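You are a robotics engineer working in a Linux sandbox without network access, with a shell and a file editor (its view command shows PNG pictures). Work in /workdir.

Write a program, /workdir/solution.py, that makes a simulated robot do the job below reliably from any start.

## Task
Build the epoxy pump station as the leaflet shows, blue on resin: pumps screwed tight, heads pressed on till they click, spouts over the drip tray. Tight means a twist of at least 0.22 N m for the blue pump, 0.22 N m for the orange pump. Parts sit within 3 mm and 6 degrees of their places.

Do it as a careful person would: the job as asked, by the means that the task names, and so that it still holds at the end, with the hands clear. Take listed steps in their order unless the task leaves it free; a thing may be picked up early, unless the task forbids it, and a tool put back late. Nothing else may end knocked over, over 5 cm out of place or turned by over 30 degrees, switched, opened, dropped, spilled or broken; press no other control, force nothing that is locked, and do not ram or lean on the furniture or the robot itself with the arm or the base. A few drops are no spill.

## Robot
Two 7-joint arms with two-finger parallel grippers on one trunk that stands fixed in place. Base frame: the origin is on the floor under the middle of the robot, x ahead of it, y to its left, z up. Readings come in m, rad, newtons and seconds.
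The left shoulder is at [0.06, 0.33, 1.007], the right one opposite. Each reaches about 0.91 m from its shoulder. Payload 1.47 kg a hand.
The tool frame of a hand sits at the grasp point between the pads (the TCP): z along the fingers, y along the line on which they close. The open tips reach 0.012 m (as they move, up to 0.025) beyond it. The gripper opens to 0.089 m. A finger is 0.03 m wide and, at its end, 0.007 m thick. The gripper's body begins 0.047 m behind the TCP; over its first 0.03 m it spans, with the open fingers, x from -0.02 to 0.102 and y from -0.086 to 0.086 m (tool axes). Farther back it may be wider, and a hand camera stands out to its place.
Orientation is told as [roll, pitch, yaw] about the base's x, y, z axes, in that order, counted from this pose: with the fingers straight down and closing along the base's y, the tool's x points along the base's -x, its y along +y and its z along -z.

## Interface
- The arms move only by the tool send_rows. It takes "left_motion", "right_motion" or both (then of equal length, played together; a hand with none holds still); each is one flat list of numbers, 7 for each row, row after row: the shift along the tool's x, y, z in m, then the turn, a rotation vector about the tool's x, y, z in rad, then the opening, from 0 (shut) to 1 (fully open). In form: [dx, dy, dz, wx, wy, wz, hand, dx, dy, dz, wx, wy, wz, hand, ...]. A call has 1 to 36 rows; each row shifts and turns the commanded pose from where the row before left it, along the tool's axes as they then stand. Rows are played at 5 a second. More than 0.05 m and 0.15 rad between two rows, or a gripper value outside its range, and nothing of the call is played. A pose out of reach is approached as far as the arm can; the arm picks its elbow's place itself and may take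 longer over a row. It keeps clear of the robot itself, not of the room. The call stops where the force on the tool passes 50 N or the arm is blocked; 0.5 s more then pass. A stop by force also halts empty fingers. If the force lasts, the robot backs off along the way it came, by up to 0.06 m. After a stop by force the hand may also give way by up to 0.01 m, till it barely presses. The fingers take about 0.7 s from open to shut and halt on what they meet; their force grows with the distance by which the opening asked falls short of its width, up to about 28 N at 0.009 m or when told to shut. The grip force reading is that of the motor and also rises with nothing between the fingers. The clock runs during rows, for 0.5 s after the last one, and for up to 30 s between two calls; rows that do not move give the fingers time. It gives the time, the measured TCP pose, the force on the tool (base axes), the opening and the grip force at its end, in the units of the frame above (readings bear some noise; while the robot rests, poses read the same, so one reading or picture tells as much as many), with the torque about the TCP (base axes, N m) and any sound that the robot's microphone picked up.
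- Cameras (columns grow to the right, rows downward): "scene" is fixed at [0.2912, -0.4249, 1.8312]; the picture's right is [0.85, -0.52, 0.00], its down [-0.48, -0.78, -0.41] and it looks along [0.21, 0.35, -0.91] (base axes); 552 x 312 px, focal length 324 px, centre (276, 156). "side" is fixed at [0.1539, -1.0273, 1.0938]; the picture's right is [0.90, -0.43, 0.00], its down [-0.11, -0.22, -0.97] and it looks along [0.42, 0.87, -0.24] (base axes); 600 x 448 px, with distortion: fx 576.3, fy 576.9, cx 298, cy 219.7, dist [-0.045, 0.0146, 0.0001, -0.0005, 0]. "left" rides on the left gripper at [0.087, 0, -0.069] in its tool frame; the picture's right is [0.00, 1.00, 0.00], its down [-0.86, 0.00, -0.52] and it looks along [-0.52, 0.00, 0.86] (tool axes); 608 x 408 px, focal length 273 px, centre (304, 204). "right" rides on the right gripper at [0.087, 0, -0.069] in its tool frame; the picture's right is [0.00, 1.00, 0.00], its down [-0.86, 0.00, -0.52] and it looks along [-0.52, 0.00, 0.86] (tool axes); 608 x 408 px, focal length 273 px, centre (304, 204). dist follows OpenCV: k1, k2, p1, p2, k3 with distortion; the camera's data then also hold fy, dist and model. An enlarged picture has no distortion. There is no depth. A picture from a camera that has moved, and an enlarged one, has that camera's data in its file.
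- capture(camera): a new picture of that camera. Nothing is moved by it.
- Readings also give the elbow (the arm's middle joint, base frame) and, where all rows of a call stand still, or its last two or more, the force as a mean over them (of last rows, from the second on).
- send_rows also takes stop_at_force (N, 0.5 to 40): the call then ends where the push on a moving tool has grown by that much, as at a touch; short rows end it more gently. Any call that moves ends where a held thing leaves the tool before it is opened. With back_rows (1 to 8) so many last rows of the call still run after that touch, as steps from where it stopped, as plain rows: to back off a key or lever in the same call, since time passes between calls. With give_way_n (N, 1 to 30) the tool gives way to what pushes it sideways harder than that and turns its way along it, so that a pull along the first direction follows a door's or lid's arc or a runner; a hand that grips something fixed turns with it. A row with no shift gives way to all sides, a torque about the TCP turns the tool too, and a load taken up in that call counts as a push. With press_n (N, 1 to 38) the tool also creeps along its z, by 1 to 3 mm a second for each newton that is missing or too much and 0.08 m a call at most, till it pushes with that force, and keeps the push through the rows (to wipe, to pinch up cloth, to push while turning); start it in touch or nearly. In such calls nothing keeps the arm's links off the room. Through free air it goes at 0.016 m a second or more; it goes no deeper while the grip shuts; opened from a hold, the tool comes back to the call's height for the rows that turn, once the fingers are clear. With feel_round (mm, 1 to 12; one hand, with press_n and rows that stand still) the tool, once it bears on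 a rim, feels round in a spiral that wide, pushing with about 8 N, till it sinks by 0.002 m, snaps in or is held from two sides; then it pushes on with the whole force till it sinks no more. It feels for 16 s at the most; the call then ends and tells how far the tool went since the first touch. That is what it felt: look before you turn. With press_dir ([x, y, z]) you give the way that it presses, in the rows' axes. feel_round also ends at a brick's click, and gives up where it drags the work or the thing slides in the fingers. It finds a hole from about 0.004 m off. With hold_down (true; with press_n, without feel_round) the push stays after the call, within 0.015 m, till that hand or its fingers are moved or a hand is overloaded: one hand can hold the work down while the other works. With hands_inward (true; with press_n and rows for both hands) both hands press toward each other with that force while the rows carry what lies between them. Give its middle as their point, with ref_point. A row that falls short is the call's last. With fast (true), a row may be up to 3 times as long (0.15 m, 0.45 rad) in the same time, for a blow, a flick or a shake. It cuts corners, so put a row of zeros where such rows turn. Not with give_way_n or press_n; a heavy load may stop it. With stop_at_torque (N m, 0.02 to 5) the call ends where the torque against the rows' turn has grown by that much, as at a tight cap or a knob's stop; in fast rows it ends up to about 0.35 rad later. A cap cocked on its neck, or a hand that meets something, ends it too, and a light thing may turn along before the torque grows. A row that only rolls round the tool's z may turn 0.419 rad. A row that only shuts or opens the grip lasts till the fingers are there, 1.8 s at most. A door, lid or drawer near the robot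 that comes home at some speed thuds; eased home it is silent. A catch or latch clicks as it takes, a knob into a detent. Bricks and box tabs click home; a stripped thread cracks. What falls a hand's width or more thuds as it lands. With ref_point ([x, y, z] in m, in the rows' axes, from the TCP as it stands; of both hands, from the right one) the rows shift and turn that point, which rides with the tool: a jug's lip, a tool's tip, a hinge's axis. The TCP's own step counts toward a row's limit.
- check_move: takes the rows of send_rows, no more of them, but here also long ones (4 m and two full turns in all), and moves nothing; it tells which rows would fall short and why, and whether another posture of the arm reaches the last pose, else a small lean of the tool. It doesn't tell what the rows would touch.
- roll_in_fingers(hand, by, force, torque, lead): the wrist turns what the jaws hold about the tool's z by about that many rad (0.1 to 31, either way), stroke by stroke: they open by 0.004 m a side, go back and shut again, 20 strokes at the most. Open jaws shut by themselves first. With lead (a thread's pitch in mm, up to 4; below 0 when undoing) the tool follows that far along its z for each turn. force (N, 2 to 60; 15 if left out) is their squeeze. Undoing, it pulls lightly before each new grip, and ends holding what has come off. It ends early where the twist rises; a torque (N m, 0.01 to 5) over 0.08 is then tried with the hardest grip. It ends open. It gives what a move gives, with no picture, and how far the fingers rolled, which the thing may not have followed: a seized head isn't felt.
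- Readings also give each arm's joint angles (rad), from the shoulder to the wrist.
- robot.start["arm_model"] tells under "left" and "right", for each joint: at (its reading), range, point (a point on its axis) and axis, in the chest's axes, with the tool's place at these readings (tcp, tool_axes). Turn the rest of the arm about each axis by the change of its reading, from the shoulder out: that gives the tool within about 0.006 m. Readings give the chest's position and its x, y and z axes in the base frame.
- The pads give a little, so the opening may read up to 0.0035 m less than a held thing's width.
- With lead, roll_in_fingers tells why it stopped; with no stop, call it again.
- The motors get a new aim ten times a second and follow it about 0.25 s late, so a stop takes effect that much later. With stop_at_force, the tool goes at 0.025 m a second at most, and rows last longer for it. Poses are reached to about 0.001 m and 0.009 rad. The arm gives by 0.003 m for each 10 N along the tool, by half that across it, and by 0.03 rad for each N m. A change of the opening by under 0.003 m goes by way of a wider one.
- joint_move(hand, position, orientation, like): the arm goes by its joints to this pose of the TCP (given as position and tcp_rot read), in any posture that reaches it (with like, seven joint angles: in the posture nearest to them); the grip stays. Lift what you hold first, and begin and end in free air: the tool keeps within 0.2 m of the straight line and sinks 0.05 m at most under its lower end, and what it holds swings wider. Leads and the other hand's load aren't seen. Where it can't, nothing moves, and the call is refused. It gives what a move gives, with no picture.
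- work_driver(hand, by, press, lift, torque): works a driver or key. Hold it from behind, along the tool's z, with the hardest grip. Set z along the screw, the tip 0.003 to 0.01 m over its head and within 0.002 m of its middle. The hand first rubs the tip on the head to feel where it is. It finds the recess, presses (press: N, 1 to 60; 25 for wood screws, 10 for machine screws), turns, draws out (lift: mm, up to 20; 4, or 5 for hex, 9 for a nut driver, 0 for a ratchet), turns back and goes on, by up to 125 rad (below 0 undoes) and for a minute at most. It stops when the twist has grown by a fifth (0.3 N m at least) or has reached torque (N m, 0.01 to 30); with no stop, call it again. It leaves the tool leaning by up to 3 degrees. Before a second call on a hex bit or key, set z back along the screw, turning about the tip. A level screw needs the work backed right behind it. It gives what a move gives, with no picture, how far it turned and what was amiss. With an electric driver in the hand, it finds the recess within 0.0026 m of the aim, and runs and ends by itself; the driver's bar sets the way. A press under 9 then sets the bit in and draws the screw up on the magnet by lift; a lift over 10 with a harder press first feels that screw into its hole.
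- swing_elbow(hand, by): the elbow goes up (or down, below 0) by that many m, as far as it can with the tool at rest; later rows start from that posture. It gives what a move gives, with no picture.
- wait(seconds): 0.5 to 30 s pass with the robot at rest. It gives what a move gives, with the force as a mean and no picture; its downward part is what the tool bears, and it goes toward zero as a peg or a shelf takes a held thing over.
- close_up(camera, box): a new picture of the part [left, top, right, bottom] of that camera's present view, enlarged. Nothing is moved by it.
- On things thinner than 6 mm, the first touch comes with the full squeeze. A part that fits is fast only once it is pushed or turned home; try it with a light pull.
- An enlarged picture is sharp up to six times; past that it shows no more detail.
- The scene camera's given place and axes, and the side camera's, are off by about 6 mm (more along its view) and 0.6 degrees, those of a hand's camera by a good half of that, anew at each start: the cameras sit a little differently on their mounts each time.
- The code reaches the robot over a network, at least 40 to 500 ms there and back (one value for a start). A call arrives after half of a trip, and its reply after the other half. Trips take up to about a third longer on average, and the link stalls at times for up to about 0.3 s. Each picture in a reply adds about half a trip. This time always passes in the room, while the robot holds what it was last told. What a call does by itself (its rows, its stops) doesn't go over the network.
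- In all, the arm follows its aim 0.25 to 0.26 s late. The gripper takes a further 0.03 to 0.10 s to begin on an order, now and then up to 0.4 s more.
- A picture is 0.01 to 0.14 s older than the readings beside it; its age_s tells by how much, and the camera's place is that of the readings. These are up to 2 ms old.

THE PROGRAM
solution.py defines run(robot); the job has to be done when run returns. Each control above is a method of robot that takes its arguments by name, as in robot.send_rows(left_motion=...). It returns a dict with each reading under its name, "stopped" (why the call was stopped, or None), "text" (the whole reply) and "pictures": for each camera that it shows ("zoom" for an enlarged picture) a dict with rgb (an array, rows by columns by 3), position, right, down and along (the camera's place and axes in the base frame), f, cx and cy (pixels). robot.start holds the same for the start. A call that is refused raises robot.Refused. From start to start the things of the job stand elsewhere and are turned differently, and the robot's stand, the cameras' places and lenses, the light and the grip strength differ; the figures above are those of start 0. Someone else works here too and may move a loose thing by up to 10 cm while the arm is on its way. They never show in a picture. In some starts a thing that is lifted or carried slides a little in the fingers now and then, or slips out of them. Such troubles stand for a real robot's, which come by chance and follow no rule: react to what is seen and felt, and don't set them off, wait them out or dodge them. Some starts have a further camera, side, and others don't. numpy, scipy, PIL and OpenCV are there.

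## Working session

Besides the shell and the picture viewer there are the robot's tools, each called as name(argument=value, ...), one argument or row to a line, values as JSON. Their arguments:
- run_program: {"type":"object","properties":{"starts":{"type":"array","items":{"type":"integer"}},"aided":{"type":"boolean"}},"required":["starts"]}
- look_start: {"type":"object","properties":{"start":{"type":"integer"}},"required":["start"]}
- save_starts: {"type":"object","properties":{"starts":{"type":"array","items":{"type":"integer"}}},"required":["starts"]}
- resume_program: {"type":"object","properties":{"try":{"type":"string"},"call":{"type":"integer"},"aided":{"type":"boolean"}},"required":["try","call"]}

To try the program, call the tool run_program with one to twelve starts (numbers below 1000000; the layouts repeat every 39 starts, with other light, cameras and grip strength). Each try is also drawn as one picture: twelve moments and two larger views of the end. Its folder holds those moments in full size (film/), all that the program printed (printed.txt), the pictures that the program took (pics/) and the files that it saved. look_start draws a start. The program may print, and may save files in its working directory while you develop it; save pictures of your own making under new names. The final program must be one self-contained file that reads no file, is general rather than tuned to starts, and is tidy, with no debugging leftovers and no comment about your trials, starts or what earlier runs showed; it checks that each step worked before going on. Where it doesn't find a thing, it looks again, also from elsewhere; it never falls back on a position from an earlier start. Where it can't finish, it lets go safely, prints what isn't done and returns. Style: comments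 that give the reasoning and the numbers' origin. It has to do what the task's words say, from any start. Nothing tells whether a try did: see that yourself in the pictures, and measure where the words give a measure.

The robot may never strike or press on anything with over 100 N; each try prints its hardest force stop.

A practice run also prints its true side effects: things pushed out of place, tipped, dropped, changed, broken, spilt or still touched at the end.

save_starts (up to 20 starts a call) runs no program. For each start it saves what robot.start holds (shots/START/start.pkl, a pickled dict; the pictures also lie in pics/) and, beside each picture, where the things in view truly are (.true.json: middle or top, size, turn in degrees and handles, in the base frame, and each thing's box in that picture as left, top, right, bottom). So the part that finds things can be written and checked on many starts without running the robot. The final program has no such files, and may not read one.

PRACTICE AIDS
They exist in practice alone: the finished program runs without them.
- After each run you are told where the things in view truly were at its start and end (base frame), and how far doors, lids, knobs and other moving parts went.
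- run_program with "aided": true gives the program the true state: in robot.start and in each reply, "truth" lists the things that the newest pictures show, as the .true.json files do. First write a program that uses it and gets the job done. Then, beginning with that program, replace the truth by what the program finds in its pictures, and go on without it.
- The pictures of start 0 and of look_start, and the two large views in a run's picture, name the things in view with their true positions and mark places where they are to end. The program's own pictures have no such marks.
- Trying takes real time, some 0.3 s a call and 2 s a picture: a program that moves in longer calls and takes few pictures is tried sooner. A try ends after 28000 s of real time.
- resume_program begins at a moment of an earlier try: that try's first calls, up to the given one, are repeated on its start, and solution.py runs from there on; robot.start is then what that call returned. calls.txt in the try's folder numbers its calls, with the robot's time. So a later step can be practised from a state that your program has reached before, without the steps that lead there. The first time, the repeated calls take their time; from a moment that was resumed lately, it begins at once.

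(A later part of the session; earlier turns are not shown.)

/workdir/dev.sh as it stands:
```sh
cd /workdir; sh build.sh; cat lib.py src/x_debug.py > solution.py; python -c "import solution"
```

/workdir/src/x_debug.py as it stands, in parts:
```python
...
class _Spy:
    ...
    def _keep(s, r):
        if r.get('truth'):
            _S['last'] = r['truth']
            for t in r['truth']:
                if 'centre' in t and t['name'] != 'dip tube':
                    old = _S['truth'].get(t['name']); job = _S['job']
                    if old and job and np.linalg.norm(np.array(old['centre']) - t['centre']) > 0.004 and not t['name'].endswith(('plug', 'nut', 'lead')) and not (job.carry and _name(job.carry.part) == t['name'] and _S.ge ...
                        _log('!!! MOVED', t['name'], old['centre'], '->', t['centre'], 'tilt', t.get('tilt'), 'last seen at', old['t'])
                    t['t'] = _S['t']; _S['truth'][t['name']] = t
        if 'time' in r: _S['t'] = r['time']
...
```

```bash
cd /workdir; cat runs/022_start48/printed.txt | cut -c1-260 | head -50; for s in 39 40 41 42 43 44 45 46 47 49 50; do echo "== $s"; grep -v '^\[' runs/022_start$s/printed.txt | grep -v '^ *$' | cut -c1-200; grep -E 'MOVED|CRASH|REFUSED|travel|settle|thud|crack|END' runs/022_start$s/printed.txt | cut -c1-240; done
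```

```text
[  10.8 c3]   travel right the right arm fell short err [   4.3 -158.7   78.2] [   8.1   -7.7 1610.6] elbow [ 247.9 -555.3  972.2] q [ 2.2 -1.9 -0.4  2.  -1.4  2.7 -3.1] slack 0.106
[  10.8 c3] STOCK the right arm fell short [array([0., 0., 0., 0., 0., 0.]), array([0., 0., 0., 0., 0., 0.])]
[  10.8 c3]     stand NONE
[  10.8 c3]     tray NONE
[  10.8 c3]     blue bottle NONE
[  10.8 c3]     orange bottle NONE
[  10.8 c3]     blue tube NONE
[  10.8 c3]     orange tube NONE
[  10.8 c3]     blue head NONE
[  10.8 c3]     orange head NONE
[  10.8 c3]     blue pump NONE
[  10.8 c3]     orange pump NONE
Taking stock again: the right arm fell short.
[  12.4 c5]   travel right the right arm fell short err [   4.1 -158.6   77.8] [   2.4    0.8 1610.6] elbow [ 247.5 -558.2  974.2] q [ 2.2 -1.9 -0.4  1.9 -1.4  2.7 -3.1] slack 0.106
[  12.4 c5] STOCK the right arm fell short [array([0., 0., 0., 0., 0., 0.]), array([0., 0., 0., 0., 0., 0.])]
[  12.4 c5]     stand NONE
[  12.4 c5]     tray NONE
[  12.4 c5]     blue bottle NONE
[  12.4 c5]     orange bottle NONE
[  12.4 c5]     blue tube NONE
[  12.4 c5]     orange tube NONE
[  12.4 c5]     blue head NONE
[  12.4 c5]     orange head NONE
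[  12.4 c5]     blue pump NONE
[  12.4 c5]     orange pump NONE
Taking stock again: the right arm fell short.
[  14.2 c7]   travel right the right arm fell short err [   4.1 -158.6   77.8] [   2.4    0.8 1610.6] elbow [ 247.5 -558.2  974.2] q [ 2.2 -1.9 -0.4  1.9 -1.4  2.7 -3.1] slack 0.106
[  14.2 c7] STOCK the right arm fell short [array([0., 0., 0., 0., 0., 0.]), array([0., 0., 0., 0., 0., 0.])]
[  14.2 c7]     stand NONE
[  14.2 c7]     tray NONE
[  14.2 c7]     blue bottle NONE
[  14.2 c7]     orange bottle NONE
[  14.2 c7]     blue tube NONE
[  14.2 c7]     orange tube NONE
[  14.2 c7]     blue head NONE
[  14.2 c7]     orange head NONE
[  14.2 c7]     blue pump NONE
[  14.2 c7]     orange pump NONE
Taking stock again: the right arm fell short.
[  15.9 c9]   travel right the right arm fell short err [   4.1 -158.6   77.8] [   2.4    0.8 1610.6] elbow [ 247.5 -558.2  974.2] q [ 2.2 -1.9 -0.4  1.9 -1.4  2.7 -3.1] slack 0.106
[  15.9 c9] STOCK the right arm fell short [array([0., 0., 0., 0., 0., 0.]), array([0., 0., 0., 0., 0., 0.])]
[  15.9 c9]     stand NONE
[  15.9 c9]     tray NONE
[  15.9 c9]     blue bottle NONE
[  15.9 c9]     orange bottle NONE
[  15.9 c9]     blue tube NONE
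[  15.9 c9]     orange tube NONE
[  15.9 c9]     blue head NONE
[  15.9 c9]     orange head NONE
[  15.9 c9]     blue pump NONE
== 39
Not done: blue head.
[ 128.6 c54]   travel left None err [-1.8 -1.3  6.6] [-10.7  -3.   -4.4] elbow [ 232.2  274.6 1240.4] q [ 0.2  0.5  0.4  1.3  0.1  1.4 -1.8] slack 0.062
[ 721.5 c313] !!! MOVED spinner motor [0.705, -0.671, 0.788] -> [0.79, -0.671, 0.788] tilt 0 last seen at 721.5
[ 725.6 c314] !!! MOVED spinner motor [0.79, -0.671, 0.788] -> [0.705, -0.671, 0.788] tilt 0 last seen at 721.5
[ 725.6 c314] !!! MOVED spinner motor [0.705, -0.671, 0.788] -> [0.79, -0.671, 0.788] tilt 0 last seen at 725.6
[ 725.6 c315] !!! MOVED spinner motor [0.79, -0.671, 0.788] -> [0.705, -0.671, 0.788] tilt 0 last seen at 725.6
[ 841.5 c366] END real 1826 cpu 165
== 40
Looking again: the tray left the fingers.
Not done: tray.
[ 193.1 c72]   travel right the tray left the fingers err [ 25.  -23.3  12.6] [-4.2  0.  57.9] elbow [ 270.9 -326.7 1215.9] q [-0.1  0.6  0.5  1.8 -0.3  0.8 -1.2] slack 0.116
[ 872.1 c389] END real 1908 cpu 174
== 41
The pump station is built.
[ 812.4 c365] END real 1844 cpu 164
== 42
The pump station is built.
[ 794.4 c385] END real 1874 cpu 166
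== 43
The pump station is built.
[ 804.5 c387] END real 1781 cpu 165
== 44
Not done: orange head.
[ 563.7 c261]   settle 3 err [ 0.4 -2.8  0.3] [-6.8 -3.  -1.6]
[ 568.8 c265]   settle 3 err [-0.3 -2.2  0.5] [-6.3 -5.  -4.7]
[ 791.8 c366] END real 1786 cpu 173
== 45
The pump station is built.
[   3.7 c2] !!! MOVED spinner motor [0.505, -0.471, 0.788] -> [0.59, -0.471, 0.788] tilt 0 last seen at 3.7
[  11.0 c3] !!! MOVED spinner motor [0.59, -0.471, 0.788] -> [0.505, -0.471, 0.788] tilt 0 last seen at 3.7
[  11.0 c3] !!! MOVED spinner motor [0.505, -0.471, 0.788] -> [0.59, -0.471, 0.788] tilt 0 last seen at 11.0
[  12.0 c4] !!! MOVED spinner motor [0.59, -0.471, 0.788] -> [0.505, -0.471, 0.788] tilt 0 last seen at 11.0
[  12.0 c4] !!! MOVED spinner motor [0.505, -0.471, 0.788] -> [0.59, -0.471, 0.788] tilt 0 last seen at 12.0
[  12.8 c5] !!! MOVED spinner motor [0.59, -0.471, 0.788] -> [0.505, -0.471, 0.788] tilt 0 last seen at 12.0
[  12.8 c5] !!! MOVED spinner motor [0.505, -0.471, 0.788] -> [0.59, -0.471, 0.788] tilt 0 last seen at 12.8
[  15.1 c6] !!! MOVED spinner motor [0.59, -0.471, 0.788] -> [0.505, -0.471, 0.788] tilt 0 last seen at 12.8
[  15.1 c6] !!! MOVED spinner motor [0.505, -0.471, 0.788] -> [0.59, -0.471, 0.788] tilt 0 last seen at 15.1
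[  15.1 c7] !!! MOVED spinner motor [0.59, -0.471, 0.788] -> [0.505, -0.471, 0.788] tilt 0 last seen at 15.1
[  15.1 c7] !!! MOVED spinner motor [0.505, -0.471, 0.788] -> [0.59, -0.471, 0.788] tilt 0 last seen at 15.1
[  16.7 c8] !!! MOVED spinner motor [0.59, -0.471, 0.788] -> [0.505, -0.471, 0.788] tilt 0 last seen at 15.1
[  16.7 c8] !!! MOVED spinner motor [0.505, -0.471, 0.788] -> [0.59, -0.471, 0.788] tilt 0 last seen at 16.7
[  16.7 c9] !!! MOVED spinner motor [0.59, -0.471, 0.788] -> [0.505, -0.471, 0.788] tilt 0 last seen at 16.7
[  16.7 c9] !!! MOVED spinner motor [0.505, -0.471, 0.788] -> [0.59, -0.471, 0.788] tilt 0 last seen at 16.7
[  18.2 c10] !!! MOVED spinner motor [0.59, -0.471, 0.788] -> [0.505, -0.471, 0.788] tilt 0 last seen at 16.7
[  18.2 c10] !!! MOVED spinner motor [0.505, -0.471, 0.788] -> [0.59, -0.471, 0.788] tilt 0 last seen at 18.2
[  18.2 c11] !!! MOVED spinner motor [0.59, -0.471, 0.788] -> [0.505, -0.471, 0.788] tilt 0 last seen at 18.2
[  18.2 c11] !!! MOVED spinner motor [0.505, -0.471, 0.788] -> [0.59, -0.471, 0.788] tilt 0 last seen at 18.2
[  20.4 c12] !!! MOVED spinner motor [0.59, -0.471, 0.788] -> [0.505, -0.471, 0.788] tilt 0 last seen at 18.2
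[  20.4 c12] !!! MOVED spinner motor [0.505, -0.471, 0.788] -> [0.59, -0.471, 0.788] tilt 0 last seen at 20.4
[  20.4 c13] !!! MOVED spinner motor [0.59, -0.471, 0.788] -> [0.505, -0.471, 0.788] tilt 0 last seen at 20.4
[  20.4 c13] !!! MOVED spinner motor [0.505, -0.471, 0.788] -> [0.59, -0.471, 0.788] tilt 0 last seen at 20.4
[  22.0 c14] !!! MOVED spinner motor [0.59, -0.471, 0.788] -> [0.505, -0.471, 0.788] tilt 0 last seen at 20.4
[  22.0 c14] !!! MOVED spinner motor [0.505, -0.471, 0.788] -> [0.59, -0.471, 0.788] tilt 0 last seen at 22.0
[  22.0 c15] !!! MOVED spinner motor [0.59, -0.471, 0.788] -> [0.505, -0.471, 0.788] tilt 0 last seen at 22.0
[  22.0 c15] !!! MOVED spinner motor [0.505, -0.471, 0.788] -> [0.59, -0.471, 0.788] tilt 0 last seen at 22.0
[  23.6 c16] !!! MOVED spinner motor [0.59, -0.471, 0.788] -> [0.505, -0.471, 0.788] tilt 0 last seen at 22.0
[  23.6 c16] !!! MOVED spinner motor [0.505, -0.471, 0.788] -> [0.59, -0.471, 0.788] tilt 0 last seen at 23.6
[  23.6 c17] !!! MOVED spinner motor [0.59, -0.471, 0.788] -> [0.505, -0.471, 0.788] tilt 0 last seen at 23.6
[  23.6 c17] !!! MOVED spinner motor [0.505, -0.471, 0.788] -> [0.59, -0.471, 0.788] tilt 0 last seen at 23.6
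[  26.2 c18] !!! MOVED spinner motor [0.59, -0.471, 0.788] -> [0.505, -0.471, 0.788] tilt 0 last seen at 23.6
[  26.2 c18] !!! MOVED spinner motor [0.505, -0.471, 0.788] -> [0.59, -0.471, 0.788] tilt 0 last seen at 26.2
[  26.2 c19] !!! MOVED spinner motor [0.59, -0.471, 0.788] -> [0.505, -0.471, 0.788] tilt 0 last seen at 26.2
[  26.2 c19] !!! MOVED spinner motor [0.505, -0.471, 0.788] -> [0.59, -0.471, 0.788] tilt 0 last seen at 26.2
[  27.7 c20] !!! MOVED spinner motor [0.59, -0.471, 0.788] -> [0.505, -0.471, 0.788] tilt 0 last seen at 26.2
[  27.7 c20] !!! MOVED spinner motor [0.505, -0.471, 0.788] -> [0.59, -0.471, 0.788] tilt 0 last seen at 27.7
[  27.7 c21] !!! MOVED spinner motor [0.59, -0.471, 0.788] -> [0.505, -0.471, 0.788] tilt 0 last seen at 27.7
[  27.7 c21] !!! MOVED spinner motor [0.505, -0.471, 0.788] -> [0.59, -0.471, 0.788] tilt 0 last seen at 27.7
[  29.3 c22] !!! MOVED spinner motor [0.59, -0.471, 0.788] -> [0.505, -0.471, 0.788] tilt 0 last seen at 27.7
[  29.3 c22] !!! MOVED spinner motor [0.505, -0.471, 0.788] -> [0.59, -0.471, 0.788] tilt 0 last seen at 29.3
[  29.3 c23] !!! MOVED spinner motor [0.59, -0.471, 0.788] -> [0.505, -0.471, 0.788] tilt 0 last seen at 29.3
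[  29.3 c23] !!! MOVED spinner motor [0.505, -0.471, 0.788] -> [0.59, -0.471, 0.788] tilt 0 last seen at 29.3
[  32.3 c24] !!! MOVED spinner motor [0.59, -0.471, 0.788] -> [0.505, -0.471, 0.788] tilt 0 last seen at 29.3
[  32.3 c24] !!! MOVED spinner motor [0.505, -0.471, 0.788] -> [0.59, -0.471, 0.788] tilt 0 last seen at 32.3
[  33.0 c25] !!! MOVED spinner motor [0.59, -0.471, 0.788] -> [0.505, -0.471, 0.788] tilt 0 last seen at 32.3
[  33.0 c25] !!! MOVED spinner motor [0.505, -0.471, 0.788] -> [0.59, -0.471, 0.788] tilt 0 last seen at 33.0
[  35.3 c26] !!! MOVED spinner motor [0.59, -0.471, 0.788] -> [0.505, -0.471, 0.788] tilt 0 last seen at 33.0
[  35.3 c26] !!! MOVED spinner motor [0.505, -0.471, 0.788] -> [0.59, -0.471, 0.788] tilt 0 last seen at 35.3
[  35.3 c27] !!! MOVED spinner motor [0.59, -0.471, 0.788] -> [0.505, -0.471, 0.788] tilt 0 last seen at 35.3
[  35.3 c27] !!! MOVED spinner motor [0.505, -0.471, 0.788] -> [0.59, -0.471, 0.788] tilt 0 last seen at 35.3
[  37.0 c28] !!! MOVED spinner motor [0.59, -0.471, 0.788] -> [0.505, -0.471, 0.788] tilt 0 last seen at 35.3
[  37.0 c28] !!! MOVED spinner motor [0.505, -0.471, 0.788] -> [0.59, -0.471, 0.788] tilt 0 last seen at 37.0
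[  37.0 c29] !!! MOVED spinner motor [0.59, -0.471, 0.788] -> [0.505, -0.471, 0.788] tilt 0 last seen at 37.0
[  37.0 c29] !!! MOVED spinner motor [0.505, -0.471, 0.788] -> [0.59, -0.471, 0.788] tilt 0 last seen at 37.0
[  38.6 c30] !!! MOVED spinner motor [0.59, -0.471, 0.788] -> [0.505, -0.471, 0.788] tilt 0 last seen at 37.0
[  38.6 c30] !!! MOVED spinner motor [0.505, -0.471, 0.788] -> [0.59, -0.471, 0.788] tilt 0 last seen at 38.6
[  38.6 c31] !!! MOVED spinner motor [0.59, -0.471, 0.788] -> [0.505, -0.471, 0.788] tilt 0 last seen at 38.6
[  40.7 c32] !!! MOVED spinner motor [0.505, -0.471, 0.788] -> [0.59, -0.471, 0.788] tilt 0 last seen at 38.6
[  40.7 c32] !!! MOVED spinner motor [0.59, -0.471, 0.788] -> [0.505, -0.471, 0.788] tilt 0 last seen at 40.7
[  40.7 c33] !!! MOVED spinner motor [0.505, -0.471, 0.788] -> [0.59, -0.471, 0.788] tilt 0 last seen at 40.7
[  40.7 c33] !!! MOVED bearing saddle [0.7, -0.395, 0.755] -> [0.7, -0.33, 0.755] tilt 0 last seen at 40.7
[  40.7 c33] !!! MOVED bearing saddle [0.7, -0.33, 0.755] -> [0.7, -0.395, 0.755] tilt 0 last seen at 40.7
[  42.4 c34] !!! MOVED bearing saddle [0.7, -0.395, 0.755] -> [0.7, -0.33, 0.755] tilt 0 last seen at 40.7
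[  42.4 c34] !!! MOVED bearing saddle [0.7, -0.33, 0.755] -> [0.7, -0.395, 0.755] tilt 0 last seen at 42.4
[  42.4 c35] !!! MOVED bearing saddle [0.7, -0.395, 0.755] -> [0.7, -0.33, 0.755] tilt 0 last seen at 42.4
[  88.0 c51] !!! MOVED spinner motor [0.59, -0.471, 0.788] -> [0.505, -0.471, 0.788] tilt 0 last seen at 44.0
[  88.0 c51] !!! MOVED spinner motor [0.505, -0.471, 0.788] -> [0.59, -0.471, 0.788] tilt 0 last seen at 88.0
[  99.0 c52] !!! MOVED spinner motor [0.59, -0.471, 0.788] -> [0.505, -0.471, 0.788] tilt 0 last seen at 88.0
[  99.0 c52] !!! MOVED spinner motor [0.505, -0.471, 0.788] -> [0.59, -0.471, 0.788] tilt 0 last seen at 99.0
[ 102.6 c53] !!! MOVED spinner motor [0.59, -0.471, 0.788] -> [0.505, -0.471, 0.788] tilt 0 last seen at 99.0
[ 102.6 c53] !!! MOVED spinner motor [0.505, -0.471, 0.788] -> [0.59, -0.471, 0.788] tilt 0 last seen at 102.6
[ 109.5 c54] !!! MOVED spinner motor [0.59, -0.471, 0.788] -> [0.505, -0.471, 0.788] tilt 0 last seen at 102.6
[ 109.5 c54] !!! MOVED spinner motor [0.505, -0.471, 0.788] -> [0.59, -0.471, 0.788] tilt 0 last seen at 109.5
[ 109.5 c55] !!! MOVED spinner motor [0.59, -0.471, 0.788] -> [0.505, -0.471, 0.788] tilt 0 last seen at 109.5
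[ 109.5 c55] !!! MOVED spinner motor [0.505, -0.471, 0.788] -> [0.59, -0.471, 0.788] tilt 0 last seen at 109.5
[ 113.6 c56] !!! MOVED spinner motor [0.59, -0.471, 0.788] -> [0.505, -0.471, 0.788] tilt 0 last seen at 109.5
[ 113.6 c56] !!! MOVED spinner motor [0.505, -0.471, 0.788] -> [0.59, -0.471, 0.788] tilt 0 last seen at 113.6
[ 113.6 c57] !!! MOVED spinner motor [0.59, -0.471, 0.788] -> [0.505, -0.471, 0.788] tilt 0 last seen at 113.6
[ 117.0 c59] !!! MOVED spinner motor [0.505, -0.471, 0.788] -> [0.59, -0.471, 0.788] tilt 0 last seen at 117.0
[ 121.0 c60] !!! MOVED spinner motor [0.59, -0.471, 0.788] -> [0.505, -0.471, 0.788] tilt 0 last seen at 117.0
[ 121.0 c60] !!! MOVED spinner motor [0.505, -0.471, 0.788] -> [0.59, -0.471, 0.788] tilt 0 last seen at 121.0
[ 121.0 c61] !!! MOVED spinner motor [0.59, -0.471, 0.788] -> [0.505, -0.471, 0.788] tilt 0 last seen at 121.0
[ 121.0 c61] !!! MOVED spinner motor [0.505, -0.471, 0.788] -> [0.59, -0.471, 0.788] tilt 0 last seen at 121.0
[ 152.2 c62] !!! MOVED spinner motor [0.59, -0.471, 0.788] -> [0.505, -0.471, 0.788] tilt 0 last seen at 121.0
[ 162.6 c71] !!! MOVED spinner motor [0.505, -0.471, 0.788] -> [0.59, -0.471, 0.788] tilt 0 last seen at 162.6
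[ 167.0 c72] !!! MOVED spinner motor [0.59, -0.471, 0.788] -> [0.505, -0.471, 0.788] tilt 0 last seen at 162.6
[ 167.0 c72] !!! MOVED spinner motor [0.505, -0.471, 0.788] -> [0.59, -0.471, 0.788] tilt 0 last seen at 167.0
[ 167.0 c73] !!! MOVED spinner motor [0.59, -0.471, 0.788] -> [0.505, -0.471, 0.788] tilt 0 last seen at 167.0
[ 167.0 c73] !!! MOVED spinner motor [0.505, -0.471, 0.788] -> [0.59, -0.471, 0.788] tilt 0 last seen at 167.0
[ 168.8 c74] !!! MOVED spinner motor [0.59, -0.471, 0.788] -> [0.505, -0.471, 0.788] tilt 0 last seen at 167.0
[ 168.8 c74] !!! MOVED spinner motor [0.505, -0.471, 0.788] -> [0.59, -0.471, 0.788] tilt 0 last seen at 168.8
[ 168.8 c75] !!! MOVED spinner motor [0.59, -0.471, 0.788] -> [0.505, -0.471, 0.788] tilt 0 last seen at 168.8
[ 168.8 c75] !!! MOVED spinner motor [0.505, -0.471, 0.788] -> [0.59, -0.471, 0.788] tilt 0 last seen at 168.8
[ 170.5 c76] !!! MOVED spinner motor [0.59, -0.471, 0.788] -> [0.505, -0.471, 0.788] tilt 0 last seen at 168.8
[ 170.5 c76] !!! MOVED spinner motor [0.505, -0.471, 0.788] -> [0.59, -0.471, 0.788] tilt 0 last seen at 170.5
[ 171.5 c77] !!! MOVED spinner motor [0.59, -0.471, 0.788] -> [0.505, -0.471, 0.788] tilt 0 last seen at 170.5
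[ 171.5 c77] !!! MOVED spinner motor [0.505, -0.471, 0.788] -> [0.59, -0.471, 0.788] tilt 0 last seen at 171.5
[ 173.2 c78] !!! MOVED spinner motor [0.59, -0.471, 0.788] -> [0.505, -0.471, 0.788] tilt 0 last seen at 171.5
[ 173.2 c78] !!! MOVED spinner motor [0.505, -0.471, 0.788] -> [0.59, -0.471, 0.788] tilt 0 last seen at 173.2
[ 174.2 c79] !!! MOVED spinner motor [0.59, -0.471, 0.788] -> [0.505, -0.471, 0.788] tilt 0 last seen at 173.2
< truncated lines 182-364 >
... -> [0.505, -0.471, 0.788] tilt 0 last seen at 399.6
[ 405.3 c206] !!! MOVED spinner motor [0.505, -0.471, 0.788] -> [0.59, -0.471, 0.788] tilt 0 last seen at 405.3
[ 405.3 c207] !!! MOVED spinner motor [0.59, -0.471, 0.788] -> [0.505, -0.471, 0.788] tilt 0 last seen at 405.3
[ 405.3 c207] !!! MOVED spinner motor [0.505, -0.471, 0.788] -> [0.59, -0.471, 0.788] tilt 0 last seen at 405.3
[ 406.5 c208] !!! MOVED spinner motor [0.59, -0.471, 0.788] -> [0.505, -0.471, 0.788] tilt 0 last seen at 405.3
[ 406.5 c208] !!! MOVED spinner motor [0.505, -0.471, 0.788] -> [0.59, -0.471, 0.788] tilt 0 last seen at 406.5
[ 408.2 c209] !!! MOVED spinner motor [0.59, -0.471, 0.788] -> [0.505, -0.471, 0.788] tilt 0 last seen at 406.5
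[ 408.2 c209] !!! MOVED spinner motor [0.505, -0.471, 0.788] -> [0.59, -0.471, 0.788] tilt 0 last seen at 408.2
[ 413.7 c210] !!! MOVED spinner motor [0.59, -0.471, 0.788] -> [0.505, -0.471, 0.788] tilt 0 last seen at 408.2
[ 413.7 c210] !!! MOVED spinner motor [0.505, -0.471, 0.788] -> [0.59, -0.471, 0.788] tilt 0 last seen at 413.7
[ 415.1 c211] !!! MOVED spinner motor [0.59, -0.471, 0.788] -> [0.505, -0.471, 0.788] tilt 0 last seen at 413.7
[ 415.1 c211] !!! MOVED spinner motor [0.505, -0.471, 0.788] -> [0.59, -0.471, 0.788] tilt 0 last seen at 415.1
[ 420.9 c212] !!! MOVED spinner motor [0.59, -0.471, 0.788] -> [0.505, -0.471, 0.788] tilt 0 last seen at 415.1
[ 420.9 c212] !!! MOVED spinner motor [0.505, -0.471, 0.788] -> [0.59, -0.471, 0.788] tilt 0 last seen at 420.9
[ 420.9 c213] !!! MOVED spinner motor [0.59, -0.471, 0.788] -> [0.505, -0.471, 0.788] tilt 0 last seen at 420.9
[ 420.9 c213] !!! MOVED spinner motor [0.505, -0.471, 0.788] -> [0.59, -0.471, 0.788] tilt 0 last seen at 420.9
[ 422.1 c214] !!! MOVED spinner motor [0.59, -0.471, 0.788] -> [0.505, -0.471, 0.788] tilt 0 last seen at 420.9
[ 422.1 c214] !!! MOVED spinner motor [0.505, -0.471, 0.788] -> [0.59, -0.471, 0.788] tilt 0 last seen at 422.1
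[ 423.2 c215] !!! MOVED spinner motor [0.59, -0.471, 0.788] -> [0.505, -0.471, 0.788] tilt 0 last seen at 422.1
[ 423.2 c215] !!! MOVED spinner motor [0.505, -0.471, 0.788] -> [0.59, -0.471, 0.788] tilt 0 last seen at 423.2
[ 431.0 c216] !!! MOVED spinner motor [0.59, -0.471, 0.788] -> [0.505, -0.471, 0.788] tilt 0 last seen at 423.2
[ 431.0 c216] !!! MOVED spinner motor [0.505, -0.471, 0.788] -> [0.59, -0.471, 0.788] tilt 0 last seen at 431.0
[ 435.0 c217] !!! MOVED spinner motor [0.59, -0.471, 0.788] -> [0.505, -0.471, 0.788] tilt 0 last seen at 431.0
[ 435.0 c217] !!! MOVED spinner motor [0.505, -0.471, 0.788] -> [0.59, -0.471, 0.788] tilt 0 last seen at 435.0
[ 436.4 c218] !!! MOVED spinner motor [0.59, -0.471, 0.788] -> [0.505, -0.471, 0.788] tilt 0 last seen at 435.0
[ 436.4 c218] !!! MOVED spinner motor [0.505, -0.471, 0.788] -> [0.59, -0.471, 0.788] tilt 0 last seen at 436.4
[ 442.1 c219] !!! MOVED spinner motor [0.59, -0.471, 0.788] -> [0.505, -0.471, 0.788] tilt 0 last seen at 436.4
[ 442.1 c219] !!! MOVED spinner motor [0.505, -0.471, 0.788] -> [0.59, -0.471, 0.788] tilt 0 last seen at 442.1
[ 442.1 c220] !!! MOVED spinner motor [0.59, -0.471, 0.788] -> [0.505, -0.471, 0.788] tilt 0 last seen at 442.1
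[ 442.1 c220] !!! MOVED spinner motor [0.505, -0.471, 0.788] -> [0.59, -0.471, 0.788] tilt 0 last seen at 442.1
[ 443.4 c221] !!! MOVED spinner motor [0.59, -0.471, 0.788] -> [0.505, -0.471, 0.788] tilt 0 last seen at 442.1
[ 443.4 c221] !!! MOVED spinner motor [0.505, -0.471, 0.788] -> [0.59, -0.471, 0.788] tilt 0 last seen at 443.4
[ 444.9 c222] !!! MOVED spinner motor [0.59, -0.471, 0.788] -> [0.505, -0.471, 0.788] tilt 0 last seen at 443.4
[ 444.9 c222] !!! MOVED spinner motor [0.505, -0.471, 0.788] -> [0.59, -0.471, 0.788] tilt 0 last seen at 444.9
[ 446.9 c223] !!! MOVED spinner motor [0.59, -0.471, 0.788] -> [0.505, -0.471, 0.788] tilt 0 last seen at 444.9
[ 446.9 c223] !!! MOVED spinner motor [0.505, -0.471, 0.788] -> [0.59, -0.471, 0.788] tilt 0 last seen at 446.9
[ 448.1 c224] !!! MOVED spinner motor [0.59, -0.471, 0.788] -> [0.505, -0.471, 0.788] tilt 0 last seen at 446.9
[ 448.1 c224] !!! MOVED spinner motor [0.505, -0.471, 0.788] -> [0.59, -0.471, 0.788] tilt 0 last seen at 448.1
[ 449.2 c225] !!! MOVED spinner motor [0.59, -0.471, 0.788] -> [0.505, -0.471, 0.788] tilt 0 last seen at 448.1
[ 449.2 c225] !!! MOVED spinner motor [0.505, -0.471, 0.788] -> [0.59, -0.471, 0.788] tilt 0 last seen at 449.2
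[ 450.4 c226] !!! MOVED spinner motor [0.59, -0.471, 0.788] -> [0.505, -0.471, 0.788] tilt 0 last seen at 449.2
[ 450.4 c226] !!! MOVED spinner motor [0.505, -0.471, 0.788] -> [0.59, -0.471, 0.788] tilt 0 last seen at 450.4
[ 451.6 c227] !!! MOVED spinner motor [0.59, -0.471, 0.788] -> [0.505, -0.471, 0.788] tilt 0 last seen at 450.4
[ 451.6 c227] !!! MOVED spinner motor [0.505, -0.471, 0.788] -> [0.59, -0.471, 0.788] tilt 0 last seen at 451.6
[ 452.5 c228] !!! MOVED spinner motor [0.59, -0.471, 0.788] -> [0.505, -0.471, 0.788] tilt 0 last seen at 451.6
[ 452.5 c228] !!! MOVED spinner motor [0.505, -0.471, 0.788] -> [0.59, -0.471, 0.788] tilt 0 last seen at 452.5
[ 455.1 c229] !!! MOVED spinner motor [0.59, -0.471, 0.788] -> [0.505, -0.471, 0.788] tilt 0 last seen at 452.5
[ 455.1 c229] !!! MOVED spinner motor [0.505, -0.471, 0.788] -> [0.59, -0.471, 0.788] tilt 0 last seen at 455.1
[ 455.1 c230] !!! MOVED spinner motor [0.59, -0.471, 0.788] -> [0.505, -0.471, 0.788] tilt 0 last seen at 455.1
[ 455.1 c230] !!! MOVED spinner motor [0.505, -0.471, 0.788] -> [0.59, -0.471, 0.788] tilt 0 last seen at 455.1
[ 459.2 c231] !!! MOVED spinner motor [0.59, -0.471, 0.788] -> [0.505, -0.471, 0.788] tilt 0 last seen at 455.1
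[ 459.2 c231] !!! MOVED spinner motor [0.505, -0.471, 0.788] -> [0.59, -0.471, 0.788] tilt 0 last seen at 459.2
[ 460.5 c232] !!! MOVED spinner motor [0.59, -0.471, 0.788] -> [0.505, -0.471, 0.788] tilt 0 last seen at 459.2
[ 460.5 c232] !!! MOVED spinner motor [0.505, -0.471, 0.788] -> [0.59, -0.471, 0.788] tilt 0 last seen at 460.5
[ 461.5 c233] !!! MOVED spinner motor [0.59, -0.471, 0.788] -> [0.505, -0.471, 0.788] tilt 0 last seen at 460.5
[ 607.2 c303] !!! MOVED spinner motor [0.505, -0.471, 0.788] -> [0.59, -0.471, 0.788] tilt 0 last seen at 607.2
[ 614.4 c304] !!! MOVED spinner motor [0.59, -0.471, 0.788] -> [0.505, -0.471, 0.788] tilt 0 last seen at 607.2
[ 614.4 c304] !!! MOVED spinner motor [0.505, -0.471, 0.788] -> [0.59, -0.471, 0.788] tilt 0 last seen at 614.4
[ 615.3 c305] !!! MOVED spinner motor [0.59, -0.471, 0.788] -> [0.505, -0.471, 0.788] tilt 0 last seen at 614.4
[ 615.3 c305] !!! MOVED spinner motor [0.505, -0.471, 0.788] -> [0.59, -0.471, 0.788] tilt 0 last seen at 615.3
[ 616.2 c306] !!! MOVED bearing saddle [0.7, -0.395, 0.755] -> [0.7, -0.33, 0.755] tilt 0 last seen at 312.2
[ 628.4 c314] !!! MOVED spinner motor [0.59, -0.471, 0.788] -> [0.505, -0.471, 0.788] tilt 0 last seen at 615.3
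[ 628.4 c314] !!! MOVED spinner motor [0.505, -0.471, 0.788] -> [0.59, -0.471, 0.788] tilt 0 last seen at 628.4
[ 636.1 c315] !!! MOVED spinner motor [0.59, -0.471, 0.788] -> [0.505, -0.471, 0.788] tilt 0 last seen at 628.4
[ 636.1 c315] !!! MOVED spinner motor [0.505, -0.471, 0.788] -> [0.59, -0.471, 0.788] tilt 0 last seen at 636.1
[ 636.1 c316] !!! MOVED spinner motor [0.59, -0.471, 0.788] -> [0.505, -0.471, 0.788] tilt 0 last seen at 636.1
[ 636.1 c316] !!! MOVED spinner motor [0.505, -0.471, 0.788] -> [0.59, -0.471, 0.788] tilt 0 last seen at 636.1
[ 637.7 c317] !!! MOVED spinner motor [0.59, -0.471, 0.788] -> [0.505, -0.471, 0.788] tilt 0 last seen at 636.1
[ 637.7 c317] !!! MOVED spinner motor [0.505, -0.471, 0.788] -> [0.59, -0.471, 0.788] tilt 0 last seen at 637.7
[ 637.7 c318] !!! MOVED spinner motor [0.59, -0.471, 0.788] -> [0.505, -0.471, 0.788] tilt 0 last seen at 637.7
[ 637.7 c318] !!! MOVED spinner motor [0.505, -0.471, 0.788] -> [0.59, -0.471, 0.788] tilt 0 last seen at 637.7
[ 639.1 c319] !!! MOVED spinner motor [0.59, -0.471, 0.788] -> [0.505, -0.471, 0.788] tilt 0 last seen at 637.7
[ 639.1 c319] !!! MOVED spinner motor [0.505, -0.471, 0.788] -> [0.59, -0.471, 0.788] tilt 0 last seen at 639.1
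[ 641.4 c320] !!! MOVED spinner motor [0.59, -0.471, 0.788] -> [0.505, -0.471, 0.788] tilt 0 last seen at 639.1
[ 641.4 c320] !!! MOVED spinner motor [0.505, -0.471, 0.788] -> [0.59, -0.471, 0.788] tilt 0 last seen at 641.4
[ 643.6 c321] !!! MOVED spinner motor [0.59, -0.471, 0.788] -> [0.505, -0.471, 0.788] tilt 0 last seen at 641.4
[ 643.6 c321] !!! MOVED spinner motor [0.505, -0.471, 0.788] -> [0.59, -0.471, 0.788] tilt 0 last seen at 643.6
[ 645.0 c322] !!! MOVED spinner motor [0.59, -0.471, 0.788] -> [0.505, -0.471, 0.788] tilt 0 last seen at 643.6
[ 645.0 c322] !!! MOVED spinner motor [0.505, -0.471, 0.788] -> [0.59, -0.471, 0.788] tilt 0 last seen at 645.0
[ 646.4 c323] !!! MOVED spinner motor [0.59, -0.471, 0.788] -> [0.505, -0.471, 0.788] tilt 0 last seen at 645.0
[ 646.4 c323] !!! MOVED spinner motor [0.505, -0.471, 0.788] -> [0.59, -0.471, 0.788] tilt 0 last seen at 646.4
[ 646.4 c324] !!! MOVED spinner motor [0.59, -0.471, 0.788] -> [0.505, -0.471, 0.788] tilt 0 last seen at 646.4
[ 646.4 c324] !!! MOVED spinner motor [0.505, -0.471, 0.788] -> [0.59, -0.471, 0.788] tilt 0 last seen at 646.4
[ 650.6 c325] !!! MOVED spinner motor [0.59, -0.471, 0.788] -> [0.505, -0.471, 0.788] tilt 0 last seen at 646.4
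[ 650.6 c325] !!! MOVED spinner motor [0.505, -0.471, 0.788] -> [0.59, -0.471, 0.788] tilt 0 last seen at 650.6
[ 651.6 c326] !!! MOVED spinner motor [0.59, -0.471, 0.788] -> [0.505, -0.471, 0.788] tilt 0 last seen at 650.6
[ 651.6 c326] !!! MOVED spinner motor [0.505, -0.471, 0.788] -> [0.59, -0.471, 0.788] tilt 0 last seen at 651.6
[ 683.4 c345] !!! MOVED spinner motor [0.59, -0.471, 0.788] -> [0.505, -0.471, 0.788] tilt 0 last seen at 651.6
[ 683.4 c345] !!! MOVED spinner motor [0.505, -0.471, 0.788] -> [0.59, -0.471, 0.788] tilt 0 last seen at 683.4
[ 690.4 c346] !!! MOVED spinner motor [0.59, -0.471, 0.788] -> [0.505, -0.471, 0.788] tilt 0 last seen at 683.4
[ 690.4 c346] !!! MOVED spinner motor [0.505, -0.471, 0.788] -> [0.59, -0.471, 0.788] tilt 0 last seen at 690.4
[ 691.7 c347] !!! MOVED spinner motor [0.59, -0.471, 0.788] -> [0.505, -0.471, 0.788] tilt 0 last seen at 690.4
[ 691.7 c347] !!! MOVED spinner motor [0.505, -0.471, 0.788] -> [0.59, -0.471, 0.788] tilt 0 last seen at 691.7
[ 692.8 c348] !!! MOVED spinner motor [0.59, -0.471, 0.788] -> [0.505, -0.471, 0.788] tilt 0 last seen at 691.7
[ 692.8 c348] !!! MOVED spinner motor [0.505, -0.471, 0.788] -> [0.59, -0.471, 0.788] tilt 0 last seen at 692.8
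[ 698.9 c349] !!! MOVED spinner motor [0.59, -0.471, 0.788] -> [0.505, -0.471, 0.788] tilt 0 last seen at 692.8
[ 698.9 c349] !!! MOVED spinner motor [0.505, -0.471, 0.788] -> [0.59, -0.471, 0.788] tilt 0 last seen at 698.9
[ 698.9 c350] !!! MOVED spinner motor [0.59, -0.471, 0.788] -> [0.505, -0.471, 0.788] tilt 0 last seen at 698.9
[ 698.9 c350] !!! MOVED spinner motor [0.505, -0.471, 0.788] -> [0.59, -0.471, 0.788] tilt 0 last seen at 698.9
[ 703.1 c351] !!! MOVED spinner motor [0.59, -0.471, 0.788] -> [0.505, -0.471, 0.788] tilt 0 last seen at 698.9
[ 703.1 c351] !!! MOVED spinner motor [0.505, -0.471, 0.788] -> [0.59, -0.471, 0.788] tilt 0 last seen at 703.1
[ 703.1 c352] !!! MOVED spinner motor [0.59, -0.471, 0.788] -> [0.505, -0.471, 0.788] tilt 0 last seen at 703.1
[ 703.1 c352] !!! MOVED spinner motor [0.505, -0.471, 0.788] -> [0.59, -0.471, 0.788] tilt 0 last seen at 703.1
[ 706.4 c353] !!! MOVED spinner motor [0.59, -0.471, 0.788] -> [0.505, -0.471, 0.788] tilt 0 last seen at 703.1
[ 706.4 c353] !!! MOVED spinner motor [0.505, -0.471, 0.788] -> [0.59, -0.471, 0.788] tilt 0 last seen at 706.4
[ 706.4 c354] !!! MOVED spinner motor [0.59, -0.471, 0.788] -> [0.505, -0.471, 0.788] tilt 0 last seen at 706.4
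[ 706.4 c354] !!! MOVED spinner motor [0.505, -0.471, 0.788] -> [0.59, -0.471, 0.788] tilt 0 last seen at 706.4
[ 710.3 c355] !!! MOVED spinner motor [0.59, -0.471, 0.788] -> [0.505, -0.471, 0.788] tilt 0 last seen at 706.4
[ 710.3 c355] !!! MOVED spinner motor [0.505, -0.471, 0.788] -> [0.59, -0.471, 0.788] tilt 0 last seen at 710.3
[ 710.3 c356] !!! MOVED spinner motor [0.59, -0.471, 0.788] -> [0.505, -0.471, 0.788] tilt 0 last seen at 710.3
[ 710.3 c356] !!! MOVED spinner motor [0.505, -0.471, 0.788] -> [0.59, -0.471, 0.788] tilt 0 last seen at 710.3
[ 718.0 c357] !!! MOVED spinner motor [0.59, -0.471, 0.788] -> [0.505, -0.471, 0.788] tilt 0 last seen at 710.3
[ 718.0 c357] !!! MOVED spinner motor [0.505, -0.471, 0.788] -> [0.59, -0.471, 0.788] tilt 0 last seen at 718.0
[ 718.8 c357] END real 1719 cpu 170
== 46
Taking stock again: the tray does not go in.
The pump station is built.
[1087.8 c462] END real 2375 cpu 210
== 47
The pump station is built.
[ 709.3 c361] END real 1724 cpu 171
== 49
Looking again: the orange head is not where it was.
Not done: orange head.
[ 624.5 c327] !!! MOVED orange pump head [0.561, -0.477, 0.756] -> [0.625, -0.412, 0.756] tilt 0 last seen at 624.5
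[ 745.9 c375] END real 1840 cpu 207
== 50
The pump station is built.
[ 468.4 c227] !!! MOVED bearing saddle [0.9, -0.58, 0.755] -> [0.9, -0.645, 0.755] tilt 0 last seen at 468.4
[ 472.6 c228] !!! MOVED bearing saddle [0.9, -0.645, 0.755] -> [0.9, -0.58, 0.755] tilt 0 last seen at 468.4
[ 472.6 c228] !!! MOVED bearing saddle [0.9, -0.58, 0.755] -> [0.9, -0.645, 0.755] tilt 0 last seen at 472.6
[ 472.6 c229] !!! MOVED bearing saddle [0.9, -0.645, 0.755] -> [0.9, -0.58, 0.755] tilt 0 last seen at 472.6
[ 472.6 c229] !!! MOVED bearing saddle [0.9, -0.58, 0.755] -> [0.9, -0.645, 0.755] tilt 0 last seen at 472.6
[ 474.3 c230] !!! MOVED bearing saddle [0.9, -0.645, 0.755] -> [0.9, -0.58, 0.755] tilt 0 last seen at 472.6
[ 474.3 c230] !!! MOVED bearing saddle [0.9, -0.58, 0.755] -> [0.9, -0.645, 0.755] tilt 0 last seen at 474.3
[ 474.3 c231] !!! MOVED bearing saddle [0.9, -0.645, 0.755] -> [0.9, -0.58, 0.755] tilt 0 last seen at 474.3
[ 474.3 c231] !!! MOVED bearing saddle [0.9, -0.58, 0.755] -> [0.9, -0.645, 0.755] tilt 0 last seen at 474.3
[ 476.0 c232] !!! MOVED bearing saddle [0.9, -0.645, 0.755] -> [0.9, -0.58, 0.755] tilt 0 last seen at 474.3
[ 476.0 c232] !!! MOVED bearing saddle [0.9, -0.58, 0.755] -> [0.9, -0.645, 0.755] tilt 0 last seen at 476.0
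[ 479.2 c233] !!! MOVED bearing saddle [0.9, -0.645, 0.755] -> [0.9, -0.58, 0.755] tilt 0 last seen at 476.0
[ 479.2 c233] !!! MOVED bearing saddle [0.9, -0.58, 0.755] -> [0.9, -0.645, 0.755] tilt 0 last seen at 479.2
[ 480.3 c234] !!! MOVED bearing saddle [0.9, -0.645, 0.755] -> [0.9, -0.58, 0.755] tilt 0 last seen at 479.2
[ 480.3 c234] !!! MOVED bearing saddle [0.9, -0.58, 0.755] -> [0.9, -0.645, 0.755] tilt 0 last seen at 480.3
[ 481.7 c235] !!! MOVED bearing saddle [0.9, -0.645, 0.755] -> [0.9, -0.58, 0.755] tilt 0 last seen at 480.3
[ 481.7 c235] !!! MOVED bearing saddle [0.9, -0.58, 0.755] -> [0.9, -0.645, 0.755] tilt 0 last seen at 481.7
[ 710.2 c350] END real 1701 cpu 170
```

```bash
cd /workdir && python - <<'E'
s=open('src/x_debug.py').read()
s=s.replace("not t['name'].endswith(('plug', 'nut', 'lead'))","t['name'].endswith(('pump', 'head', 'bottle', 'drip tray', 'stand'))")
open('src/x_debug.py','w').write(s)
E
cat > lg.sh <<'E'
#!/bin/sh
# lg.sh run start from-pattern nlines
grep -v -E 'MOVED (spinner|bearing)|^ *$' runs/$1_start$2/printed.txt | grep -m1 -A${4:-20} -E "$3" | cut -c1-${5:-190}
E
chmod +x lg.sh
./lg.sh 022 39 'MOUNT blue head' 40; echo; ./lg.sh 022 44 'MOUNT orange head' 25; echo; ./lg.sh 022 49 'MOUNT orange head' 32
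```

```text
[ 718.7 c311] MOUNT blue head
[ 718.7 c311] PLAN blue head fallen 0 cost 0.6 right w 0.027 tool [ 634.4 -518.1  769.2] angles [37.3 -0.1  0. ] slack 0.112 goal [579.8 -48.  908.5] 0 cpu 0.7
[ 725.6 c314]   confirm blue head f63 shown 0.78 moved [ 0.6 -0.9 -0.8] err [-0.9 -0.3  0.2] yaw 0.2 tilt 0.1/0 
[ 729.5 c317]   confirm blue head f64 shown 0.84 moved [-0.6 -0.4 -1.6] err [-1.5 -0.7 -1.3] yaw 0.1 tilt 0.2/0 
[ 736.9 c322]   hold blue head f65 shown 0.74 moved [-0.6  0.2  0. ] gap 0.0274 err [-1.8 -0.6 -1.2] yaw -0.9 tilt 0.3/1
[ 745.1 c324]   hold blue head f66 shown 0.29 moved [-0.9  1.7 -1.4] gap 0.0274 err [-0.1  4.1 -3.8] yaw -0.3 tilt 1.5/1
[ 745.1 c324]   confirm blue pump f67 shown 0.84 moved [ 0.1  0.  -0.2] err [-0.   1.   0.3] yaw 0.0 tilt 0.1/0 
[ 747.6 c326]   hold blue head f68 shown 0.79 moved [-0.1  0.1  0.3] gap 0.0274 err [-0.1  4.1 -3.4] yaw 0.2 tilt 0.3/1
[ 747.6 c326]   confirm blue pump f69 shown 0.85 moved [ 0.   0.3 -0.1] err [-0.   1.3  0.2] yaw 0.0 tilt 0.1/0 
[ 751.8 c328]     send_rows {'stop_at_force': 8} stopped: stopped in row 6 (right hand): the force on the tool changed by as much as was asked; the  []
[ 760.3 c329]     send_rows {'press_n': 10, 'feel_round': 4} stopped: stopped in row 2 (right hand): it sank and bears again, or is held from two sides; the com []
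[ 762.1 c330]     send_rows {'stop_at_force': 8} stopped: stopped in row 3 (right hand): the force on the tool changed by as much as was asked; the  []
[ 762.1 c330]   insert None force [-1.3 -0.6 -0.2]
[ 764.6 c331]     send_rows {'stop_at_force': 20} stopped: None ['heard: snap']
[ 768.1 c334]   confirm blue head f70 shown 0.80 moved [-0.2  0.2  0.3] err [-0.9  1.4 -2.5] yaw 0.5 tilt 0.2/4 
[ 768.1 c334]   mounted blue head None err [-0.9  1.4 -2.5] yaw 0.5 tilt 0.2/4
[ 768.1 c334] MOUNT orange head
[ 768.1 c334] PLAN orange head fallen 0 cost 0.5 right w 0.027 tool [ 521.6 -280.6  772.5] angles [84.7  0.2  0. ] slack 0.096 goal [479.6 -46.5 908.5] 0 cpu 0.6
[ 777.2 c337]   confirm orange head f71 shown 0.92 moved [ 0.1 -0.1  0.2] err [-1.   1.1  0.5] yaw -0.1 tilt 0.2/0 
[ 781.3 c340]   confirm orange head f72 shown 0.96 moved [-0.1 -0.2 -0.3] err [-1.1  1.   0.3] yaw -0.0 tilt 0.2/0 
[ 787.7 c344]   hold orange head f73 shown 0.85 moved [-0.2  0.3 -0.5] gap 0.0278 err [-0.5  0.7  0.2] yaw 1.0 tilt 0.2/0
[ 793.1 c346]   hold orange head f74 shown 0.77 moved [ 0.1 -0.1  0.2] gap 0.0278 err [-0.5  0.5  0.2] yaw 0.3 tilt 0.3/1
[ 793.1 c346]   confirm orange pump f75 shown 0.84 moved [ 0.2 -0.1 -0. ] err [-0.1  0.4  0.9] yaw 0.0 tilt 0.3/0 
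[ 796.8 c349]   hold orange head f76 shown 0.72 moved [-0.2  0.1  0.1] gap 0.0278 err [-0.1  0.6  0.3] yaw 0.3 tilt 0.2/1
[ 796.8 c349]   confirm orange pump f77 shown 0.84 moved [-0.2 -0.  -0. ] err [-0.3  0.4  0.9] yaw 0.0 tilt 0.3/0 
[ 801.4 c351]     send_rows {'stop_at_force': 8} stopped: stopped in row 8 (right hand): the force on the tool changed by as much as was asked; the  []
[ 801.4 c351]   insert None force [-0.3  0.4 -0.3]
[ 804.0 c352]     send_rows {'stop_at_force': 20} stopped: None ['heard: snap']
[ 807.6 c355]   confirm orange head f78 shown 0.89 moved [ 0.5 -0.4  0.4] err [-0.4  0.9  0.6] yaw -0.1 tilt 0.1/0 
[ 807.6 c355]   mounted orange head None err [-0.4  0.9  0.6] yaw -0.1 tilt 0.1/0
[ 829.3 c364]   seated tray True [ 0.4 -1.2  7.3]
[ 829.3 c364]   seated blue bottle True [0.4 0.5 1.7]
[ 829.3 c364]   seated orange bottle True [0.  0.5 7.1]
[ 829.3 c364]   seated blue pump True [0.4 0.8 4. ]
[ 829.3 c364]   seated orange pump True [0.8 0.8 2.4]
[ 829.3 c364]   seated blue head False [ 0.7  3.5 11.7]
[ 829.3 c364]   seated orange head True [0.2 0.  8.4]
Not done: blue head.
[ 841.5 c366] END real 1826 cpu 165

[ 724.1 c334] MOUNT orange head
[ 724.1 c334] PLAN orange head fallen 0 cost 0.9 left w 0.027 tool [ 471.5 -158.2  772.3] angles [-101.3   17.2    0. ] slack 0.107 goal [676.1  -2.8 908.5] 0 cpu 0.6
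[ 737.6 c339]   confirm orange head f71 shown 0.88 moved [-0.5 -0.9 -0.4] err [-0.3 -0.   0.4] yaw -0.4 tilt 0.0/0 
[ 740.1 c341]   confirm orange head f72 shown 0.91 moved [ 0.1  0.1 -0.6] err [-0.2  0.1 -0.2] yaw -0.5 tilt 0.0/0 
[ 745.3 c345]   hold orange head f73 shown 0.90 moved [-0.2 -0.3 -0.5] gap 0.0277 err [-0.1  0.2 -1.1] yaw -0.4 tilt 0.2/0
[ 751.0 c347]   hold orange head f74 shown 0.70 moved [-0.1  0.3 -1.2] gap 0.0277 err [0.6 0.3 1.4] yaw 0.1 tilt 0.2/6
[ 751.0 c347]   confirm orange pump f75 shown 0.74 moved [ 0.   0.5 -0.1] err [1.1 0.8 0.9] yaw 0.0 tilt 0.3/0 
[ 753.1 c349]   hold orange head f76 shown 0.25 moved [-2.3  0.4 -0.5] gap 0.0277 err [ 0. -2. -2.] yaw -5.2 tilt 2.7/7
[ 753.1 c349]   confirm orange pump f77 shown 0.72 moved [ 0.3  0.2 -0. ] err [1.4 1.  0.9] yaw 0.0 tilt 0.3/0 
[ 757.5 c351]   insert None force [-0.3  0.4  4.9]
[ 759.9 c352]     send_rows {'stop_at_force': 20} stopped: None ['heard: snap']
[ 763.1 c355]   confirm orange head f78 shown 0.83 moved [ 0.6 -0.5  2.5] err [1.8 0.6 2.7] yaw 0.1 tilt 0.1/2 
[ 763.1 c355]   mounted orange head None err [1.8 0.6 2.7] yaw 0.1 tilt 0.1/2
[ 781.0 c364]   seated tray True [ 0.4 -0.9 24.6]
[ 781.0 c364]   seated blue bottle True [ 0.1  0.4 12. ]
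[ 781.0 c364]   seated orange bottle True [0.8 0.7 3.7]
[ 781.0 c364]   seated blue pump True [0.8 0.6 2.4]
[ 781.0 c364]   seated orange pump True [1.2 1.2 2.7]
[ 781.0 c364]   seated blue head True [0.1 0.5 8.9]
[ 781.0 c364]   seated orange head False [  0.4   0.9 104.7]
Not done: orange head.
[ 791.8 c366] END real 1786 cpu 173

[ 618.4 c323] MOUNT orange head
[ 618.4 c323] PLAN orange head fallen 0 cost 1.9 right w 0.027 tool [ 583.  -483.6  784.8] angles [-16.    8.6   0.1] slack 0.079 goal [647.3 -58.1 908.5] 0 cpu 0.3
[ 624.5 c326]   confirm orange head f71 shown 0.83 moved [-0.8  1.5  0. ] err [-1.1  1.  -0.3] yaw -0.5 tilt 0.1/0 
[ 624.5 c327] !!! MOVED orange pump head [0.561, -0.477, 0.756] -> [0.625, -0.412, 0.756] tilt 0 last seen at 624.5
[ 626.7 c328]   confirm orange head f72 shown 0.41 moved [0. 0. 0.] err [-65.1 -64.   -0.3] yaw 23.5 tilt 0.1/0 the orange head is not where it was
[ 626.7 c328]   mounted orange head the orange head is not where it was err [-65.1 -64.   -0.3] yaw 23.5 tilt 0.1/0
Looking again: the orange head is not where it was.
[ 626.7 c328] SEARCH orange head
[ 680.1 c343]   examine orange head True 8 [(array([ 645.1, -427.6,  742.8]), 0), (array([ 644.3, -427.9,  748. ]), 0), (array([ 644.4, -428.7,  776.2]), 176), (array([ 644.8, -427.6,  766.1
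[ 680.1 c343]   found orange head None err [0.  0.7 1. ] yaw -0.3 tilt 0.9/0
[ 680.1 c343] MOUNT orange head
[ 680.1 c343] PLAN orange head fallen 0 cost 1.2 right w 0.027 tool [ 643.4 -425.   775.5] angles [-59.3   9.5  -0.1] slack 0.108 goal [647.3 -58.1 908.5] 0 cpu 0.2
[ 690.2 c346]   confirm orange head f73 shown 0.81 moved [-0.2  0.5 -0.5] err [-0.2  1.2  0.5] yaw -0.3 tilt 0.9/0 
[ 693.3 c349]   confirm orange head f74 shown 0.85 moved [-0.2  0.3 -1. ] err [-0.3  1.5 -0.4] yaw -0.3 tilt 0.8/0 
[ 698.1 c353]   hold orange head f75 shown 0.84 moved [ 0.2  0.7 -0.7] gap 0.0277 err [-0.2  1.1 -0.9] yaw -0.3 tilt 0.1/0
[ 704.4 c355]   hold orange head f76 shown 0.34 moved [1.  1.4 1.4] gap 0.0277 err [-0.2 -0.2 -2. ] yaw -1.5 tilt 6.2/4
[ 704.4 c355]   confirm orange pump f77 shown 0.81 moved [-0.2 -0.4 -0.1] err [0.2 0.4 1.3] yaw 0.0 tilt 0.2/0 
[ 707.5 c358]   hold orange head f78 shown 0.68 moved [-0.2  0.1  0.4] gap 0.0277 err [-0.  -0.6 -2.1] yaw -1.4 tilt 0.4/6
[ 707.5 c358]   confirm orange pump f79 shown 0.85 moved [-0.2  0.3  0.1] err [-0.   0.6  1.4] yaw 0.0 tilt 0.2/0 
[ 711.4 c360]     send_rows {'stop_at_force': 8} stopped: stopped in row 8 (right hand): the force on the tool changed by as much as was asked; the  []
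[ 711.4 c360]   insert None force [1.2 0.  0.6]
[ 713.8 c361]     send_rows {'stop_at_force': 20} stopped: None ['heard: snap']
[ 717.0 c364]   confirm orange head f80 shown 0.82 moved [0.3 0.7 1.3] err [-0.2  0.7 -0.7] yaw -0.4 tilt 0.2/4 
[ 717.0 c364]   mounted orange head None err [-0.2  0.7 -0.7] yaw -0.4 tilt 0.2/4
[ 735.5 c373]   seated tray True [ 0.8 -0.8  6.7]
[ 735.5 c373]   seated blue bottle True [0.2 0.7 9.1]
[ 735.5 c373]   seated orange bottle True [0.4 0.8 5.1]
[ 735.5 c373]   seated blue pump True [0.8 1.3 2.3]
[ 735.5 c373]   seated orange pump True [0.6 1.4 2.1]
[ 735.5 c373]   seated blue head True [0.3 0.5 4.8]
[ 735.5 c373]   seated orange head False [ 0.7  2.7 34.5]
Not done: orange head.
[ 745.9 c375] END real 1840 cpu 207
```

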